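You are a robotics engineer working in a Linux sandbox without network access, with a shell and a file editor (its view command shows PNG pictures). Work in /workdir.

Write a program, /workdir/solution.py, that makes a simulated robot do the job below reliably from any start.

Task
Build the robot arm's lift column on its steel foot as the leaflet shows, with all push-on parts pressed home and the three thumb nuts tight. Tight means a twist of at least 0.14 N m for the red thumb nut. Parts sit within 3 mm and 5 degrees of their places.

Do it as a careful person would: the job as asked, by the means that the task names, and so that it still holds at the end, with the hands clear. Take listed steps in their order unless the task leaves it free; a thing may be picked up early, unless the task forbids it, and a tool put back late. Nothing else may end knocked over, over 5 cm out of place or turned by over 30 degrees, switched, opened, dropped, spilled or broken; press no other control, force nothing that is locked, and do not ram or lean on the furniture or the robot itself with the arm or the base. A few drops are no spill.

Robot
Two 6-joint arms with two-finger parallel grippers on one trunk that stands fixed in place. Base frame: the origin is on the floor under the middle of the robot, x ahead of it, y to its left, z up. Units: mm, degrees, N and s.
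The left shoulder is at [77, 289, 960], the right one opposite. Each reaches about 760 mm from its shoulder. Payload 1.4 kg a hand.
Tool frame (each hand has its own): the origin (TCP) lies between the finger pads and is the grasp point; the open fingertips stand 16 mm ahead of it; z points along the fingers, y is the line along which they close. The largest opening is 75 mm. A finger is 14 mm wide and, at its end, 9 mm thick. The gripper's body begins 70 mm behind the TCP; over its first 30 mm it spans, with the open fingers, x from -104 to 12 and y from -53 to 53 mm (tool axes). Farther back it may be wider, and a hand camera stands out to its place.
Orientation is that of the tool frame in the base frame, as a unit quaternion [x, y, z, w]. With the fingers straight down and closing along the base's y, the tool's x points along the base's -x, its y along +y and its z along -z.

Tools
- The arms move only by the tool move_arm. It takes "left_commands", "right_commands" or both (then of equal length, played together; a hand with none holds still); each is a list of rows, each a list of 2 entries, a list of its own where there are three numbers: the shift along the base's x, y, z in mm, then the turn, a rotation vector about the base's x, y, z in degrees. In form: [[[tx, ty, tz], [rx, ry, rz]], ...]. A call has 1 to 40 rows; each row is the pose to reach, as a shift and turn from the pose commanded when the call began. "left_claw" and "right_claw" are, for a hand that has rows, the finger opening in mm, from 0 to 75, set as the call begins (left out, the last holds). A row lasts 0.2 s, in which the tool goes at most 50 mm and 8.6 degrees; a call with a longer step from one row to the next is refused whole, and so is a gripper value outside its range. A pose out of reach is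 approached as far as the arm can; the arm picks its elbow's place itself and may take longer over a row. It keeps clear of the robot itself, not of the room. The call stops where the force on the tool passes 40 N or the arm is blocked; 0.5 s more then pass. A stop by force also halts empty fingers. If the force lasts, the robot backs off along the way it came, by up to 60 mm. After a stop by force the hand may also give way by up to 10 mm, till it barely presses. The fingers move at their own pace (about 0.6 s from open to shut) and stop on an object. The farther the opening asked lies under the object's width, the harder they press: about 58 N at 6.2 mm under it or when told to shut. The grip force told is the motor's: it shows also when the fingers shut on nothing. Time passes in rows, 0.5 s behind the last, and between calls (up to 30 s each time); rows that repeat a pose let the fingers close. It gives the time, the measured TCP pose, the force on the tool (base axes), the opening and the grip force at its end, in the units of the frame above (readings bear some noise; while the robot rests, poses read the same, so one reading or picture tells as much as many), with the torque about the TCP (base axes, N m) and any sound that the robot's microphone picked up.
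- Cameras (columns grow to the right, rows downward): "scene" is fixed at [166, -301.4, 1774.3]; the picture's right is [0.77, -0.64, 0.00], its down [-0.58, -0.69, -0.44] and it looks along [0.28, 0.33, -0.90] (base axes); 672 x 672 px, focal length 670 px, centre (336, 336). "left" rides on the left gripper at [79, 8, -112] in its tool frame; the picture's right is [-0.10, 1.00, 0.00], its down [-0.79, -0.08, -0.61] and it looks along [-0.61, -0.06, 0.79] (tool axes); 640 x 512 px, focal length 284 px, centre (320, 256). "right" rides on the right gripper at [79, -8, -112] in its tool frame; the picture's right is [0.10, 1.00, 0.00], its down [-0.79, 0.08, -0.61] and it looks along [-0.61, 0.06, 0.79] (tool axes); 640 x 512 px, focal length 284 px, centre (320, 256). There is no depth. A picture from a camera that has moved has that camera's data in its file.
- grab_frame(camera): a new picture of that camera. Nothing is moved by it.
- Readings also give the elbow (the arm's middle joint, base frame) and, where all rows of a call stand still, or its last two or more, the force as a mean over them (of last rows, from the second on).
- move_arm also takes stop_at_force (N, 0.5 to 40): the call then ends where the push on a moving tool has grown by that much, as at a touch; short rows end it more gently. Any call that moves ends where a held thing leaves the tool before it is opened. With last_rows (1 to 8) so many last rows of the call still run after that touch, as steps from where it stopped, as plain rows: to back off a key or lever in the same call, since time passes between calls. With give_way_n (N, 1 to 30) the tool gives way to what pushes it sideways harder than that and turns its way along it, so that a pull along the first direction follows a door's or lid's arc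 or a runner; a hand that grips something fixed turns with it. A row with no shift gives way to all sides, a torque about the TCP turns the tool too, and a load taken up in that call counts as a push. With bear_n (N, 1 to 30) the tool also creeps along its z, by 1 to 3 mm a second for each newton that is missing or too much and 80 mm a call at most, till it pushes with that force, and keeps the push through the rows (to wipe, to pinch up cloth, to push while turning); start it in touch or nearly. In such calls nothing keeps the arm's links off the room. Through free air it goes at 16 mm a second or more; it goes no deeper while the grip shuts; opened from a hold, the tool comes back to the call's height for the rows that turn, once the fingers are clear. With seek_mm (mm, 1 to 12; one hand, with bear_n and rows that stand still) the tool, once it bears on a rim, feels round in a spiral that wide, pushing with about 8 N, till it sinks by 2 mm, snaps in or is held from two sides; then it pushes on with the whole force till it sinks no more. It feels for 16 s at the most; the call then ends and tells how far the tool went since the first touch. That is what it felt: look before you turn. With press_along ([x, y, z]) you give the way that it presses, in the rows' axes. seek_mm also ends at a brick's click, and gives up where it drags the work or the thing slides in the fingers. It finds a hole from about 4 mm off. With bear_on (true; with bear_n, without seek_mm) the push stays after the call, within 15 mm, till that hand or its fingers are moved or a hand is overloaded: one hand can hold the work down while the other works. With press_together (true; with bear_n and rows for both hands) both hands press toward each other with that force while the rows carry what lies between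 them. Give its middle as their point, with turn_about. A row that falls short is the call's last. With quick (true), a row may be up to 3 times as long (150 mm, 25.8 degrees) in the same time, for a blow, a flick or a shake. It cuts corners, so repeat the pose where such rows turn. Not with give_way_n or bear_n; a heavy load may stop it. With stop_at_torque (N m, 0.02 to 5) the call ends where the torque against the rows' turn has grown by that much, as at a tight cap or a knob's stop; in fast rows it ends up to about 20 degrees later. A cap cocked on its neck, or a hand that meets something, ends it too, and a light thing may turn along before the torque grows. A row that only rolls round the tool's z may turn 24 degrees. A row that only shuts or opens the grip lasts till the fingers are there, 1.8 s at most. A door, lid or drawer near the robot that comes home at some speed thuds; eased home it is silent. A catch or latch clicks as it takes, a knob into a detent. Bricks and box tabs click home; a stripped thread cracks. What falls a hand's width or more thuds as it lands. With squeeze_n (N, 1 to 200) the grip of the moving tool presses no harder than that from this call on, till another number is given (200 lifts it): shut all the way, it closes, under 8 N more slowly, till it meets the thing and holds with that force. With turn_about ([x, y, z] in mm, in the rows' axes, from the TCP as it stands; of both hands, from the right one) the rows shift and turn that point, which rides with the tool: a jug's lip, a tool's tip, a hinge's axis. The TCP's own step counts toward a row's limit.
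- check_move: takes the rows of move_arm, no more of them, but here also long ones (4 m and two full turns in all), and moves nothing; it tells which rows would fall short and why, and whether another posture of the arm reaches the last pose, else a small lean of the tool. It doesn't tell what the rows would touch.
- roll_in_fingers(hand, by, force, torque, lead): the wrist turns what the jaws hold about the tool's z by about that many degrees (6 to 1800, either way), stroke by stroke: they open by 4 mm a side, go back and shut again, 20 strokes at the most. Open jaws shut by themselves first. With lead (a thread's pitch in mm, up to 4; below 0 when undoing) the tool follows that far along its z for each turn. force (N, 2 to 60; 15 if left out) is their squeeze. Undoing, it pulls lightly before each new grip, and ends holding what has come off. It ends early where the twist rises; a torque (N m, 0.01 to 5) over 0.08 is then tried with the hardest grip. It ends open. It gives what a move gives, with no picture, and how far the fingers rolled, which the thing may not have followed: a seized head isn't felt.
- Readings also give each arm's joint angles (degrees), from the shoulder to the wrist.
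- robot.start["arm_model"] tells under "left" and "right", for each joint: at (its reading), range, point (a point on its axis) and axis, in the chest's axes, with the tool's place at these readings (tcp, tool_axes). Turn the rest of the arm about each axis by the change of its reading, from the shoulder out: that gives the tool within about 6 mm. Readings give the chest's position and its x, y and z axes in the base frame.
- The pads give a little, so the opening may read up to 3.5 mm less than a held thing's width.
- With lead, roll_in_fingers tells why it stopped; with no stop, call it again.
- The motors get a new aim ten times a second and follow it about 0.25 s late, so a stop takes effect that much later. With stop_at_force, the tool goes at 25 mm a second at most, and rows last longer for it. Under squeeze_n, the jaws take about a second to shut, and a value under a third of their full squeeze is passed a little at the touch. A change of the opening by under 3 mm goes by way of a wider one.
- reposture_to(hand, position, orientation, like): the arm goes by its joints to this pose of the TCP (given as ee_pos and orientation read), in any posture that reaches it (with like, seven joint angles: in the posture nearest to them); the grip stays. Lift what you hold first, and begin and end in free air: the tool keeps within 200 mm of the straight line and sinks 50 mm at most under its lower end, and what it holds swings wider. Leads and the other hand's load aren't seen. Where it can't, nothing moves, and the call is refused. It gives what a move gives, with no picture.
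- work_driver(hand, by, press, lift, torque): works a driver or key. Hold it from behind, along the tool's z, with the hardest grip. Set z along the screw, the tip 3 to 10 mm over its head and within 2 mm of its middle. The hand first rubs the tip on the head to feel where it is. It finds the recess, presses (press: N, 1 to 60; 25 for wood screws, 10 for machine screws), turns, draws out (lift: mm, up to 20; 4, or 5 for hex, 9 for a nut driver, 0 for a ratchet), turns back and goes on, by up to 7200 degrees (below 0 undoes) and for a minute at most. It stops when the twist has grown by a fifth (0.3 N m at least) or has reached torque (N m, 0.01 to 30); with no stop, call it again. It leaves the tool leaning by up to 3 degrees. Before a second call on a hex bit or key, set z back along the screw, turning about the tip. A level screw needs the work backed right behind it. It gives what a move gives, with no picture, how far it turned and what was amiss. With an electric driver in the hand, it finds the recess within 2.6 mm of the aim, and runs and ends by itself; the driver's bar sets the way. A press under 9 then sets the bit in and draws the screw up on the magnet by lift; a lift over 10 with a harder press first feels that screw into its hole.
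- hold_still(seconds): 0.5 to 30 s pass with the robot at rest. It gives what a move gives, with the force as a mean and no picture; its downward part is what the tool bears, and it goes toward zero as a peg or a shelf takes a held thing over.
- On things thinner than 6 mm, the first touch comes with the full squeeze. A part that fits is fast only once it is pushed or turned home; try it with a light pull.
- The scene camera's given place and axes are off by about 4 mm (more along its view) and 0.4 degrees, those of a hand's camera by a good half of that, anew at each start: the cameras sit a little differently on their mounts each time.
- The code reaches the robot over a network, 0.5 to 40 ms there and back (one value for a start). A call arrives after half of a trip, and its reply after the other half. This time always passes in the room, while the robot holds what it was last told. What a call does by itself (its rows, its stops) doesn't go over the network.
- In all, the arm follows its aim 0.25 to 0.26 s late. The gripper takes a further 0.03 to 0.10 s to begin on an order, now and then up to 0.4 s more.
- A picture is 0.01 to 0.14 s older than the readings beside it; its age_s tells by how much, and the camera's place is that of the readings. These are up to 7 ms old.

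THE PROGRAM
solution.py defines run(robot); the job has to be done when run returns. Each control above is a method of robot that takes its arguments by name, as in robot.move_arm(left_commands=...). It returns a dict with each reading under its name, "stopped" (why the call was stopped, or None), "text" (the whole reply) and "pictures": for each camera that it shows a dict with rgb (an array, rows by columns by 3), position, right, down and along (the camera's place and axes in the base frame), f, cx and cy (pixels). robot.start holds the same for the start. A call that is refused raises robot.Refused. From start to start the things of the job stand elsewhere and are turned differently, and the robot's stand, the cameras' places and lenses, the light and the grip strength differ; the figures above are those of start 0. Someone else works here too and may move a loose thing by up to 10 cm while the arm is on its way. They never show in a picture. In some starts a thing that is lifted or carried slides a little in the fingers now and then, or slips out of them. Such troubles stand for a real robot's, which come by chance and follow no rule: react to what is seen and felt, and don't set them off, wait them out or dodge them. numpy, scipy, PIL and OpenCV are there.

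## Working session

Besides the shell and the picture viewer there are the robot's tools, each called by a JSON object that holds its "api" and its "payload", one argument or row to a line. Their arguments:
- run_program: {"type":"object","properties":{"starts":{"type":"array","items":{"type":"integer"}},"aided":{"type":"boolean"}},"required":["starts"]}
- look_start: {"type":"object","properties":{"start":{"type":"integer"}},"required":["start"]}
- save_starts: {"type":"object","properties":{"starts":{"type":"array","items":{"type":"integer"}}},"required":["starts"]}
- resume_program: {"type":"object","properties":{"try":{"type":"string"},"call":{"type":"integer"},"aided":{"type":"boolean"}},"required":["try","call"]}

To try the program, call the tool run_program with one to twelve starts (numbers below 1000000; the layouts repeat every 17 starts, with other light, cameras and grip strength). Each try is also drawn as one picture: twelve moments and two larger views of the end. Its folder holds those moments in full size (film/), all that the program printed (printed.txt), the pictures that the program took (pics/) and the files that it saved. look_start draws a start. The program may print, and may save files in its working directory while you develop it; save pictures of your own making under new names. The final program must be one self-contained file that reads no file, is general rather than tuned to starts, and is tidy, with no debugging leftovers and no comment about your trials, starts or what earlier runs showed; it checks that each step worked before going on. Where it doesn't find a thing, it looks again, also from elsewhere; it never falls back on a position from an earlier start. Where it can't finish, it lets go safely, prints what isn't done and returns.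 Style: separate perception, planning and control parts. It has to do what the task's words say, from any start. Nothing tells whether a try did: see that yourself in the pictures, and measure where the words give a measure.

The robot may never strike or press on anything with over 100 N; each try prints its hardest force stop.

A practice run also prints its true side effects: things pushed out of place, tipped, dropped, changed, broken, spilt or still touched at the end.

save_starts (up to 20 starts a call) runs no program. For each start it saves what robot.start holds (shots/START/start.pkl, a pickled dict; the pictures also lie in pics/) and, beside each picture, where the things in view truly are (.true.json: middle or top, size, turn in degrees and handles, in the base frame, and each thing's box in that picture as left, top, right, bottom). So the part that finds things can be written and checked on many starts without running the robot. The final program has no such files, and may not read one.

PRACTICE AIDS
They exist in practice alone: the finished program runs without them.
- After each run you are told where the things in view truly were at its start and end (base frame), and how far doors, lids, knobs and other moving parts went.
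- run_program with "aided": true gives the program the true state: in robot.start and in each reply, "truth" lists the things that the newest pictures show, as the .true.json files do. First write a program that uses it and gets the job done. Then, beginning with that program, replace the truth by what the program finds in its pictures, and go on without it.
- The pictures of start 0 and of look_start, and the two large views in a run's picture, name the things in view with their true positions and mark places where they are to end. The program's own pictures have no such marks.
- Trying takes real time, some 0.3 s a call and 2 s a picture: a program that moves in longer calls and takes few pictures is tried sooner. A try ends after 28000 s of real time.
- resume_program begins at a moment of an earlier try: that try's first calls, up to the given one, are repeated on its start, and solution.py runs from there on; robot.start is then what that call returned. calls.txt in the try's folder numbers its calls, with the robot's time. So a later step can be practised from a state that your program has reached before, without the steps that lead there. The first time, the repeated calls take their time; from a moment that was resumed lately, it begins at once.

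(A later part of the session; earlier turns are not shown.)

```bash
cd /workdir; ls; wc -l src/*; ls dev; ls runs | tail -20
```

```text
dev
pics
runs
shots
solution.py
src
start0
tmp
   17 src/00_head.py
  200 src/10_geometry.py
  120 src/20_robot.py
  136 src/30_kit.py
  198 src/40_view.py
  253 src/43_find.py
   32 src/48_bench.py
   33 src/49_sight.py
  133 src/50_terrain.py
  133 src/55_grasps.py
   54 src/58_vantage.py
  152 src/70_arm.py
   50 src/75_hands.py
  137 src/80_survey.py
  126 src/85_fitter.py
 1774 total
__pycache__
armfit.py
base0.py
build.py
cal2.py
calib.py
cfg.json
devkit.py
dims.py
dims2.py
eng.py
exp1.py
exp2.py
exp3.py
exp4.py
exp5.py
exp6.py
exp7.py
fing.py
fing2.py
footfit.py
footposes.pkl
gripm.py
init_foot.py
kin0.py
kin1.py
kv.py
lg.py
lib.py
load12.py
load6.py
mont.py
parts0.py
parts1.py
show_leaf.py
t0.py
t1.py
t10.py
t11.py
t12.py
t13.py
t14.py
t15.py
t16.py
t17.py
t18.py
t19.py
t2.py
t3.py
t4.py
t5.py
t6.py
t7.py
t8.py
t9.py
009_start10
010_start10
011_start0
011_start10
011_start5
012_start17
012_start18
012_start20
012_start22
012_start26
012_start28
012_start29
012_start32
013_start34
013_start35
013_start37
013_start39
013_start43
014_start44
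014_start46
```

```bash
cd /workdir; cat src/00_head.py src/10_geometry.py src/20_robot.py src/30_kit.py
```

```text
"""Builds the lift column on its steel foot, in the order of the leaflet.

The file has six parts: geometry, models (of the robot and of the kit), perception, planning,
control, and the job that ties them together. Units are mm, degrees and N; poses are 4 x 4
matrices in the robot's base frame unless a comment says otherwise.
"""
from collections import namedtuple
from contextlib import suppress
from dataclasses import dataclass, field
from functools import cached_property, lru_cache
from itertools import product

import cv2
import numpy as np
from scipy.optimize import linear_sum_assignment
from scipy.spatial import ConvexHull
from scipy.spatial.transform import Rotation
# ======================================================================================
# Geometry
# ======================================================================================

def turn(vector):
    """Rotation matrix of a rotation vector in degrees."""
    return Rotation.from_rotvec(np.radians(vector)).as_matrix()


def turn_vector(R):
    return np.degrees(Rotation.from_matrix(R).as_rotvec())


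def pose(place=(0, 0, 0), R=np.eye(3)):
    place, R = np.asarray(place, float), np.asarray(R, float)
    T = np.zeros(np.broadcast_shapes(place.shape[:-1], R.shape[:-2]) + (4, 4))
    T[..., :3, :3], T[..., :3, 3], T[..., 3, 3] = R, place, 1
    return T


def hinge(axis, angle, place=(0, 0, 0)):
    """Pose turned by angle (or by an array of angles) about axis 0, 1 or 2."""
    a = np.radians(angle)
    R = np.zeros(np.shape(a) + (3, 3))
    i, j = (axis + 1) % 3, (axis + 2) % 3
    R[..., axis, axis] = 1
    R[..., i, i] = R[..., j, j] = np.cos(a)
    R[..., j, i], R[..., i, j] = np.sin(a), -np.sin(a)
    return pose(place, R)


def inv(T):
    R = np.swapaxes(T[..., :3, :3], -1, -2)
    return pose(-(R @ T[..., :3, 3:])[..., 0], R)


def apply(T, points):
    """Points (n, 3) moved by one pose or by a stack of poses."""
    return np.asarray(points) @ np.swapaxes(T[..., :3, :3], -1, -2) + T[..., None, :3, 3]


def nudge(T, step):
    """T shifted and turned along its own axes by a 6-vector."""
    step = np.asarray(step, float)
    return T @ pose(step[..., :3], turn(step[..., 3:]))


def gap(A, B):
    """The 6-vector that nudges A onto B."""
    D = inv(A) @ B
    return np.r_[D[:3, 3], turn_vector(D[:3, :3])]


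def raised(T, height):
    return pose(np.multiply.outer(height, [0, 0, 1])) @ T


def yaw_of(T):
    return np.degrees(np.arctan2(T[1, 0], T[0, 0]))


def lean_of(T):
    return np.degrees(np.arccos(np.clip(T[2, 2], -1, 1)))


def wrap(angle, period=360):
    return (angle + period / 2) % period - period / 2


def line(A, B, step=10.0, step_turn=3.0):
    """Poses on the straight way from A (left out) to B."""
    d = gap(A, B)
    n = int(max(np.linalg.norm(d[:3]) / step, np.linalg.norm(d[3:]) / step_turn)) + 1
    return nudge(A, np.arange(1, n + 1)[:, None] / n * d)


def tool_at(place, heading, tilt):
    """Tool pose with level jaws; heading is the way it looks, tilt its lean from straight down."""
    return hinge(2, heading, place) @ hinge(1, 180 - np.asarray(tilt, float))


def box(x0, x1, y0, y1, z0, z1):
    return np.array([[x0, y0], [x1, y0], [x1, y1], [x0, y1]], float), z0, z1


def ring_points(radius, z, n=12, centre=(0, 0)):
    a = (np.arange(n) + 0.5) * 2 * np.pi / n
    return np.c_[centre[0] + radius * np.cos(a), centre[1] + radius * np.sin(a), np.full(n, z)]


def grid(*axes):
    return np.stack(np.meshgrid(*axes, indexing="ij"), -1).reshape(-1, len(axes)).astype(float)


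def skin(corners, step):
    """Points about step apart all over the convex hull of the corners."""
    corners = np.asarray(corners, float)
    points = []
    for face in corners[ConvexHull(corners).simplices]:
        n = int(2 * np.linalg.norm(face - np.roll(face, 1, 0), axis=1).max() / step) + 1
        share = grid(np.arange(n + 1), np.arange(n + 1)) / n
        share = share[share.sum(1) < 1.0001]
        points.append(face[0] + share @ (face[1:] - face[0]))
    points = np.vstack(points)
    return np.vstack([corners, points[np.unique(np.round(points / step), axis=0, return_index=True)[1]]])


class Shape:
    """A solid of upright cylinders (x, y, r, z0, z1), upright convex prisms (outline, z0, z1) and
    convex hulls, with the edges that a picture shows of it. rings (x, y, r, z) and lines (a, b)
    are further edges, such as the rims of holes."""

    def __init__(self, cylinders=(), prisms=(), hulls=(), rings=(), lines=(), step=1.5):
        self.cylinders = np.array(cylinders, float).reshape(-1, 5)
        solids = [np.array([[*p, z] for p in o for z in (z0, z1)]) for o, z0, z1 in prisms] + list(hulls)
        faces = [np.unique(ConvexHull(s).equations.round(6), axis=0) for s in solids]
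        self.planes = np.tile([0, 0, 0, -1e3], (len(faces), max(map(len, faces), default=1), 1))
        for planes, face in zip(self.planes, faces):
            planes[:len(face)] = face
        self.pieces = solids + [np.vstack([ring_points(r, z, 16, (x, y)) for z in ends])
                                for x, y, r, *ends in self.cylinders]
        edges = [np.zeros((0, 9))]

        def add_line(a, b, outward):
            a, b = np.array(a, float), np.array(b, float)
            length = np.linalg.norm(b - a)
            n = int(np.clip(length / step, 1, 24))
            share = (np.arange(n)[:, None] + 0.5) / n
            edges.append(np.c_[a + share * (b - a), np.tile([*(b - a) / length, *outward], (n, 1))])

        def add_circle(x, y, r, z, side):
            unit = ring_points(1, 0, int(np.clip(6.3 * r / step, 10, 48)))
            outward = unit * abs(side) + [0, 0, -side if side else 1]
            edges.append(np.c_[[x, y, z] + r * unit, np.cross([0, 0, 1], unit), outward])

        for outline, z0, z1 in prisms:
            along = np.roll(outline, -1, 0) - outline
            out = along[:, ::-1] * [1, -1] / np.linalg.norm(along, axis=1)[:, None]
            for k, corner in enumerate(outline):
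                add_line([*corner, z1], [*(corner + along[k]), z1], [*out[k], -1])
                add_line([*corner, z0], [*(corner + along[k]), z0], [*out[k], 1])
                add_line([*corner, z0], [*corner, z1], [*(out[k] + out[k - 1]), 0])
        for x, y, r, z0, z1 in self.cylinders:
            add_circle(x, y, r, z1, 1)
            add_circle(x, y, r, z0, -1)
        for ring in rings:
            add_circle(*ring, 0)
        for a, b in lines:
            add_line(a, b, (0, 0, 0))
        edges = np.vstack(edges)
        edges = edges[~self.holds(edges[:, :3] + 0.3 * edges[:, 6:])]
        self.points, self.tangents = edges[:, :3], edges[:, 3:6]
        flanks = []
        for x, y, r, z0, z1 in self.cylinders:
            n = int(np.clip((z1 - z0) / step, 1, 20))
            flanks += [(x, y, r, z0 + (k + 0.5) / n * (z1 - z0), side) for k in range(n) for side in (-1, 1)]
        self.flanks = np.array(flanks).reshape(-1, 5)

    @cached_property
    def surface(self):
        return np.vstack([skin(piece, 6.0) for piece in self.pieces])

    @cached_property
    def ball(self):
        """The middle and the radius of a ball round it."""
        corners = np.vstack(self.pieces)
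        middle = (corners.min(0) + corners.max(0)) / 2
        return middle, np.linalg.norm(corners - middle, axis=1).max() + 2

    def holds(self, points):
        c, z = self.cylinders, points[:, 2:]
        radial = np.linalg.norm(points[:, None, :2] - c[:, :2], axis=2)
        in_cylinder = (radial < c[:, 2] - 0.05) & (z > c[:, 3] + 0.05) & (z < c[:, 4] - 0.05)
        depth = np.einsum("mkj,nj->nmk", self.planes[..., :3], points) + self.planes[..., 3]
        return in_cylinder.any(1) | (depth < -0.05).all(2).any(1)

    def edges(self, eye):
        """Edge points and their tangents, with the flanks of the cylinders as seen from eye."""
        centre, r, z, side = self.flanks[:, :2], *self.flanks[:, 2:].T
        d = eye[:2] - centre
        a = np.arctan2(d[:, 1], d[:, 0]) + side * np.arccos(r / np.maximum(np.hypot(*d.T), r))
        flank = np.c_[centre + r[:, None] * np.c_[np.cos(a), np.sin(a)], z]
        return np.vstack([self.points, flank]), np.vstack([self.tangents, np.tile([0, 0, 1.0], (len(z), 1))])

    def hides(self, eye, points, grow=-0.12):
        """Which points the solid, grown by so much, hides from eye."""
        rays, c = points - eye, self.cylinders
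        with np.errstate(divide="ignore", invalid="ignore"):
            offset = eye[:2] - c[:, :2]
            a, b = (rays[:, :2] ** 2).sum(1)[:, None], rays[:, :2] @ offset.T
            root = np.sqrt(b * b - a * ((offset ** 2).sum(1) - (c[:, 2] + grow) ** 2))
            low, high = (c[:, 3] - grow - eye[2]) / rays[:, 2:], (c[:, 4] + grow - eye[2]) / rays[:, 2:]
            enter = np.maximum((-b - root) / a, np.minimum(low, high)).clip(0)
            leave = np.minimum((-b + root) / a, np.maximum(low, high)).clip(None, 1)
            hidden = (enter < leave).any(1)
            slope = np.einsum("mkj,nj->nmk", self.planes[..., :3], rays) + 1e-12
            cross = (grow - self.planes[..., 3] - self.planes[..., :3] @ eye) / slope
            enter = np.where(slope < 0, cross, 0).max(2).clip(0)
            leave = np.where(slope > 0, cross, 1).min(2).clip(None, 1)
        return hidden | (enter < leave).any(1)
# ======================================================================================
# Models: the robot
# ======================================================================================

SIDES = {"left": 1, "right": -1}
JOINT_RANGE = np.array([[-120, 120], [-60, 118], [2, 175], [-88, 88], [-75, 75], [-118, 118]], float)
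UPPER_ARM, FOREARM, WRIST = 264.0, (245.0, 60.0), 74.0
FLANGE = np.array([-44, 0, -166.3])
LONGEST_STRETCH = 513.0
OPEN = 75.0
JOINT_GIVE = np.array([0, 0.03, 0.02, 0.62, 0.85, 0])
BASE_PLAY = 0.12
PLATFORM_EDGE, PLATFORM_TOP = 152, 880
PLATFORM = Shape([(65, y, 62, 0, 1010) for y in (-300, 300)], [box(-100, PLATFORM_EDGE, -452, 452, 0, PLATFORM_TOP)])


def shoulder(side):
    return np.array([60, 300 * side, 959.9])


def link_poses(side, q):
    """Poses of forearm, wrist and tool for joint angles q (..., 6)."""
    q = np.moveaxis(np.asarray(q, float), -1, 0)
    forearm = hinge(2, q[0], shoulder(side)) @ hinge(1, q[1], (20, 0, 0)) @ hinge(1, q[2] - 90, (0, 0, UPPER_ARM))
    wrist = forearm @ hinge(1, q[3] - 90, (FOREARM[0], 0, FOREARM[1]))
    return forearm, wrist, wrist @ hinge(0, q[4], (0, 0, -WRIST)) @ hinge(2, q[5]) @ hinge(1, 180, FLANGE)


def forward(side, q):
    return link_poses(side, q)[2]


def inverse(side, T):
    """Joint angles for tool poses T, and the slack left to the nearest limit (below 0: no reach)."""
    centre = T[..., :3, 3] + T[..., :3, :3] @ FLANGE - shoulder(side)
    azimuth = np.degrees(np.arctan2(centre[..., 1], centre[..., 0]))
    R = (hinge(2, -azimuth) @ T)[..., :3, :3]
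    pitch = np.degrees(np.arctan2(R[..., 0, 2], -R[..., 2, 2]))
    R = hinge(1, pitch)[..., :3, :3] @ R
    yaw = np.degrees(np.arcsin(np.clip(R[..., 1, 2], -1, 1)))
    roll = np.degrees(np.arctan2(-R[..., 0, 1], -R[..., 0, 0]))
    out = np.hypot(centre[..., 0], centre[..., 1]) - WRIST * np.sin(np.radians(pitch)) - 20
    up = centre[..., 2] + WRIST * np.cos(np.radians(pitch))
    stretch, lower = np.hypot(out, up), np.hypot(*FOREARM)

    def corner(a, b, c):
        return np.degrees(np.arccos(np.clip((a * a + b * b - c * c) / (2 * a * b), -1, 1)))

    lift = np.degrees(np.arctan2(out, up)) - corner(UPPER_ARM, stretch, lower)
    elbow = 180 - corner(UPPER_ARM, lower, stretch) + np.degrees(np.arctan2(FOREARM[1], FOREARM[0]))
    q = np.stack([azimuth, lift, elbow, 180 - pitch - lift - elbow, yaw, roll], -1)
    slack = np.minimum(q - JOINT_RANGE[:, 0], JOINT_RANGE[:, 1] - q).min(-1)
    return q, np.minimum(slack, LONGEST_STRETCH - stretch)


def sag(side, q):
    """How far the links' own weight bends each joint beyond its motor, in degrees."""
    forearm, wrist, tool = link_poses(side, np.asarray(q)[..., None, :] + np.eye(7, 6) * 0.01)
    masses = ((0.8, tool, (-32, 0, -105)), (0.45, wrist, (25, 0, -55)), (1.8, forearm, (78, 0, 28)))
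    energy = sum(9.81e-3 * mass * (link[..., 2, :] @ [*centre, 1]) for mass, link, centre in masses)
    return (energy[..., 6:] - energy[..., :6]) / np.radians(0.01) * JOINT_GIVE


# A finger is a blade: rows of (z, x of its back edge, x of its front edge, thickness), tool frame.
BLADE = [(16, -6.4, 5.6, 3.0), (-7, -25, 6, 6.7), (-11, -29, 6, 7.4), (-25, -45, 6.3, 12.7),
         (-38, -75, 6.6, 18), (-45, -104, 7, 22), (-56, -104, 12, 22)]
PALM = grid((-104, 12), (-42, 42), (-90, -56))
PALM_CLEARANCE = np.array([(x, side * y, z) for x, y in ((10, 30), (-22, 52), (-68, 52), (-103, 33))
                           for side in (-1, 1) for z in (-100, -56)])


def finger_hulls(opening, least=0):
    return [np.array([(x, side * (opening / 2 + y), z) for z, back, front, thick in rows
                      for x in (back, front) for y in (0, max(thick, least))])
            for side in (-1, 1) for rows in zip(BLADE, BLADE[1:])]


def drum(axis, radius, start, end, centre=(0, 0, 0)):
    ends = np.vstack([ring_points(radius, start), ring_points(radius, end)])
    return np.roll(ends, axis + 1, axis=1) + centre


def camera_hulls(side):
    bar = np.vstack([grid([x], y + np.array([-4, 4]), (-124, -116)) for x, y in ((0, 0), (80, 8 * side))])
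    return [bar, grid((72, 100), 8 * side + np.array([-14, 14]), (-138, -110))]


@lru_cache(128)
def hand_shape(opening, side=0):
    """The hand with the outline of its fingers as edges; given a side, with its camera too."""
    lines = []
    for sign in (-1, 1):
        back = [(4.5, 0.1, 16), (-6.4, 0.2, 16), (-25.3, 0.6, -7), (-45, 2.6, -25)]
        front = [(5.6, 3, 15), (6, 7.4, -11.3), (6.4, 14.7, -29.8), (7, 22.3, -49.6)]
        for chain in [back, front] + [[(5.6, 0.7, 16), (5.6, 1.3, 16)]] * 3:
            chain = [(x, sign * (opening / 2 + y), z) for x, y, z in chain]
            lines += zip(chain, chain[1:])
    return Shape(hulls=finger_hulls(opening) + [PALM, HAND_MOTOR] + camera_hulls(side) * abs(side), lines=lines)


@lru_cache(128)
def hand_points(side, opening):
    """Points all over the hand and its camera, tool frame."""
    return np.vstack([skin(hull, 5.0) for hull in finger_hulls(opening, 8) + [PALM_CLEARANCE, HAND_MOTOR] + camera_hulls(side)])


HAND_MOTOR = drum(2, 31, -170, -90, (-44, 0, 0))
WRIST_POINTS = np.vstack([skin(drum(0, 33, -35, 88, (0, 0, -WRIST)), 11), skin(drum(1, 35, -42, 42), 11),
                          skin(grid((0, 88), (-33, 33), (-WRIST, 0)), 11)])
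FOREARM_POINTS = skin(drum(0, 38, 0, FOREARM[0], (0, 0, FOREARM[1])), 12)


def arm_points(side, q, hand):
    """Points all over an arm at postures q, given those of its hand."""
    forearm, wrist, tool = link_poses(side, q)
    return np.concatenate([apply(tool, hand), apply(wrist, WRIST_POINTS), apply(forearm, FOREARM_POINTS)], -2)


# An arm's errors: six joint offsets, a nudge of its base and a nudge of its camera.
ARM_ERROR_SPREAD = np.array([1, 0.7, 0.7, 2, 2, 2] + [8, 4, 2.5, 0.4, 0.7, 0.01] + [0.5, 0.5, 1, 0.15, 0.15, 0.15])
# ======================================================================================
# Models: the kit. A part's frame stands on its lowest point; the foot's has the motor's axis
# as z and looks along y at the rear rod.
# ======================================================================================

TABLE = 742.0
RODS = [(-58, 0), (58, 0), (0, 58)]
FRONT = (0, -52)


def frame(x, y, inner, z0, z1, centre=(0, 0)):
    """The four walls of a pocket."""
    (u, v), (a, b) = centre, inner
    return [box(u - x, u - a, v - y, v + y, z0, z1), box(u + a, u + x, v - y, v + y, z0, z1),
            box(u - x, u + x, v + b, v + y, z0, z1), box(u - x, u + x, v - y, v - b, z0, z1)]


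def tee(height):
    return [box(-76.3, 76.3, -18.2, 18.2, 0, height), box(-18.2, 18.2, 18.2, 76.3, 0, height)]


def octagon(a, c, z0, z1):
    return np.array([[a, -c], [a, c], [c, a], [-c, a], [-a, c], [-a, -c], [-c, -a], [c, -a]], float), z0, z1


FOOT = Shape(
    cylinders=[(x, y, *piece) for x, y in RODS for piece in ((12, 8, 75), (4.8, 75, 174), (2.65, 174, 192))],
    prisms=[box(-84.9, 84.9, -70, 79.9, 7.1, 7.2), *frame(24.8, 24.8, (21.35, 21.35), 8, 19.1)[:3],
            box(-24.8, -9.2, -24.8, -21.35, 8, 19.1), box(9.2, 24.8, -24.8, -21.35, 8, 19.1),
            box(-13, 13, -60.6, -43.4, 8, 53), box(-8.2, 8.2, -58.8, -55.3, 53, 61.3),
            box(-8.2, 8.2, -48.7, -45.2, 53, 61.3)], step=2.0)

# A grip: the point of the part that the finger tips come down to, the headings that the hand may
# have there (None: any), and the part's width between the pads.
Grip = namedtuple("Grip", "point headings width drawback", defaults=[0])


@dataclass(eq=False)
class Kind:
    name: str
    shape: Shape
    spots: dict
    symmetry: int
    grips: list
    seats: list
    entry: float
    drops: tuple = (0,)
    lean: float = 0.3
    rest: float = 0

    @cached_property
    def halo(self):
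        """Points on the table just round it."""
        ways = ring_points(1, 0, 16)
        corners = np.vstack(self.shape.pieces) * [1, 1, 0]
        return corners[(ways @ corners.T).argmax(1)] + ways * (5 + self.radius / 15)

    @property
    def height(self):
        return np.vstack(self.shape.pieces)[:, 2].max()

    @property
    def radius(self):
        return np.linalg.norm(np.vstack(self.shape.pieces)[:, :2], axis=1).max()


def disc(name, radius, height, holes, spots, grip_height, seats, entry, hub=(0, 0), **more):
    """A round part, which may stand on a hub (radius, height)."""
    cylinders = [(0, 0, radius, hub[1], height)] + [(0, 0, hub[0], 0, hub[1])] * (hub[1] > 0)
    shape = Shape(cylinders, rings=[(0, 0, r, height) for r in holes])
    return Kind(name, shape, spots, 0, [Grip((0, 0, grip_height), None, 2 * radius)], seats, entry, **more)


def on_rods(z):
    return [(x, y, z) for x, y in RODS[::-1]]


MOTOR = Kind(
    "stepper motor",
    Shape([(0, 0, 10.5, 38, 39.7), (0, 0, 2.3, 39.7, 60)], [octagon(21, 16.8, 0, 38), box(-8, 8, -28, -21, 1.5, 7.5)],
          rings=[(x, y, 1.5, 38) for x, y in product((-15.5, 15.5), repeat=2)]),
    {"not green": np.vstack([ring_points(16, 38), ring_points(20.5, 19)]), "grey": ring_points(15, 38)}, 1,
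    [Grip((0, -13, 24), (90,), 42), Grip((0, -4, 25), (270,), 42), Grip((0, 0, 42), (90, *range(254, 287, 4)), 4.6, 3)],
    [(0, 0, 8)], 11)
SWITCH = Kind(
    "limit switch",
    Shape([(0, 0, 1.9, 21, 26)], [box(-12, 12, -7.6, 7.6, 8.6, 9.6), box(-9.7, 9.7, -3.4, 3.4, 9.6, 21)]),
    {"red": grid((-11, -5, 5, 11), (-6.3, 6.3), [9.6]), "black": grid((-7.5, -5, 5, 7.5), [0], (16, 20))}, 2,
    [Grip((0, 0, 12.5), (90, 270), 19.4), Grip((0, 0, 12.5), (0, 180), 6.9)], [(*FRONT, 56)], 6)
COUPLER = disc("shaft coupler", 9.35, 25, [5], {"blue": np.vstack([ring_points(7.4, 25), ring_points(5, 8)])},
               8, [(0, 0, 56)], 12)
SPINDLE = Kind(
    "spindle", Shape([(0, 0, 4, 0, 18), (0, 0, 10.8, 18, 22), (0, 0, 4.9, 22, 35), (0, 0, 3.75, 35, 139)]),
    {"brass": ring_points(8, 22)}, 0, [Grip((0, 0, 95), None, 8)], [(0, 0, 69)], 12, lean=2, rest=4)
STOP = disc("bump stop", 13.9, 15.5, [5.2], {"black": np.vstack([ring_points(10, 15.5), ring_points(13.5, 8)])},
            2.5, on_rods(75), 117, drops=(0, 15, 30, 45, 60, 75))
CARRIAGE = Kind(
    "carriage",
    Shape(prisms=tee(17.5) + [box(-15.1, 15.1, -61.6, -18.2, 0, 7.7), *frame(15.1, 9.6, (12.1, 6.7), 7.7, 17.5, FRONT)],
          rings=[(x, y, 9.5, 17.5) for x, y in RODS] + [(0, 0, 5, 17.5)], step=2.5),
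    {"orange": np.r_[grid((-72, -40, -20, 20, 40, 72), (-12, 12), [17]), grid((-12, 12), (-50, -30, 30, 45, 72), [8])]},
    1, [Grip((0, -50, 2.5), (90, 270), 30)], [(0, 0, 91)], 118, drops=(0, 10, 25))
BUSH = Kind(
    "rod bearing",
    Shape([(0, 0, 9.2, 0, 16.5), (0, 0, 15, 16.5, 19.3), (0, 0, 9.3, 19.3, 35.5)], rings=[(0, 0, 5.3, 35.5)]),
    {"not green": ring_points(12.3, 19.3), "grey": ring_points(7.4, 35.5)}, 0,
    [Grip((0, 0, 22), None, 18.6), Grip((0, 0, 29), None, 18.6, 1)], on_rods(93), 99)
SERVO = Kind(
    "servo", Shape([(0, 0, 2.4, 26, 31.7)], [box(-11.4, 11.4, -6, 6, 0, 26)]),
    {"blue": grid((-9.5, -6, 6, 9.5), (-4, 4), [26])}, 2,
    [Grip((0, 0, 13), (90, 270), 23), Grip((0, 0, 13), (0, 180), 12)], [(*FRONT, 99)], 10)
PINION = disc("pinion", 11.7, 14, [], {"yellow": np.vstack([ring_points(9, 14), ring_points(4, 14, 4)])},
              4, [(*FRONT, 126)], 5, hub=(5, 7.5), lean=8)
PLATE = Kind(
    "top plate",
    Shape([(0, 0, 15.1, 10, 13)], tee(10), rings=[(x, y, 3, 10) for x, y in RODS] + [(0, 0, 12.8, 13)], step=2.5),
    {"white": np.r_[grid((-72, -45, -25, 25, 45, 72), (-12, 12), [10]), grid((-12, 12), (30, 45, 72), [10])]}, 1,
    [Grip((0, 38, 2), (90, 270), 36), Grip((-38, 0, 2), (0, 180), 36), Grip((38, 0, 2), (0, 180), 36)], [(0, 0, 174)], 34)
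BEARING = disc("ball bearing", 11.5, 8, [9.6, 6.3, 4.2], {"red": ring_points(8, 8), "not red": ring_points(4.3, 8)},
               2, [(0, 0, 184)], 24, drops=(0, 3))
NUT = disc("thumb nut", 10.7, 12, [2.7], {"red": np.vstack([ring_points(9, 12, 6), ring_points(4.7, 12)])},
           2.5, on_rods(184), 8, hub=(6.5, 3))
WHEEL = disc("hand wheel", 14.5, 20, [], {"purple": np.vstack([ring_points(11, 20), ring_points(4, 20, 4)])},
             8, [(0, 0, 196)], 12, hub=(8.4, 9))

ORDER = [MOTOR, SWITCH, COUPLER, SPINDLE, STOP, CARRIAGE, BUSH, SERVO, PINION, PLATE, BEARING, NUT, WHEEL]

STAND = Kind("foot", FOOT, {"grey": grid((-75, -35, 35, 75), (-62, -30, 35, 72), [7])}, 1, [], [()], 0)
CUP = Shape([(0, 0, 10.5, 4, 21)], [box(-22, 22, -28, 28, 0, 4)])
MOTOR_PLUG = grid((-5, 0, 5), (-26, -24), [7.5])
LEAFLET_WIDTH = 420
LEAFLET = Shape(prisms=[box(k * 6, 200, -225, 225, 0, k * 10.4 + 14) for k in range(25)])

# The space that is kept clear of until it has been looked at.
UNSEEN = Shape(prisms=[box(150, 570, -400, 790, 0, 200), box(150, 570, -790, -400, 0, 240), box(570, 930, -790, 790, 0, 290)])
LOW_THINGS = Shape(prisms=[box(150, 930, -790, 790, 0, 55)])
```

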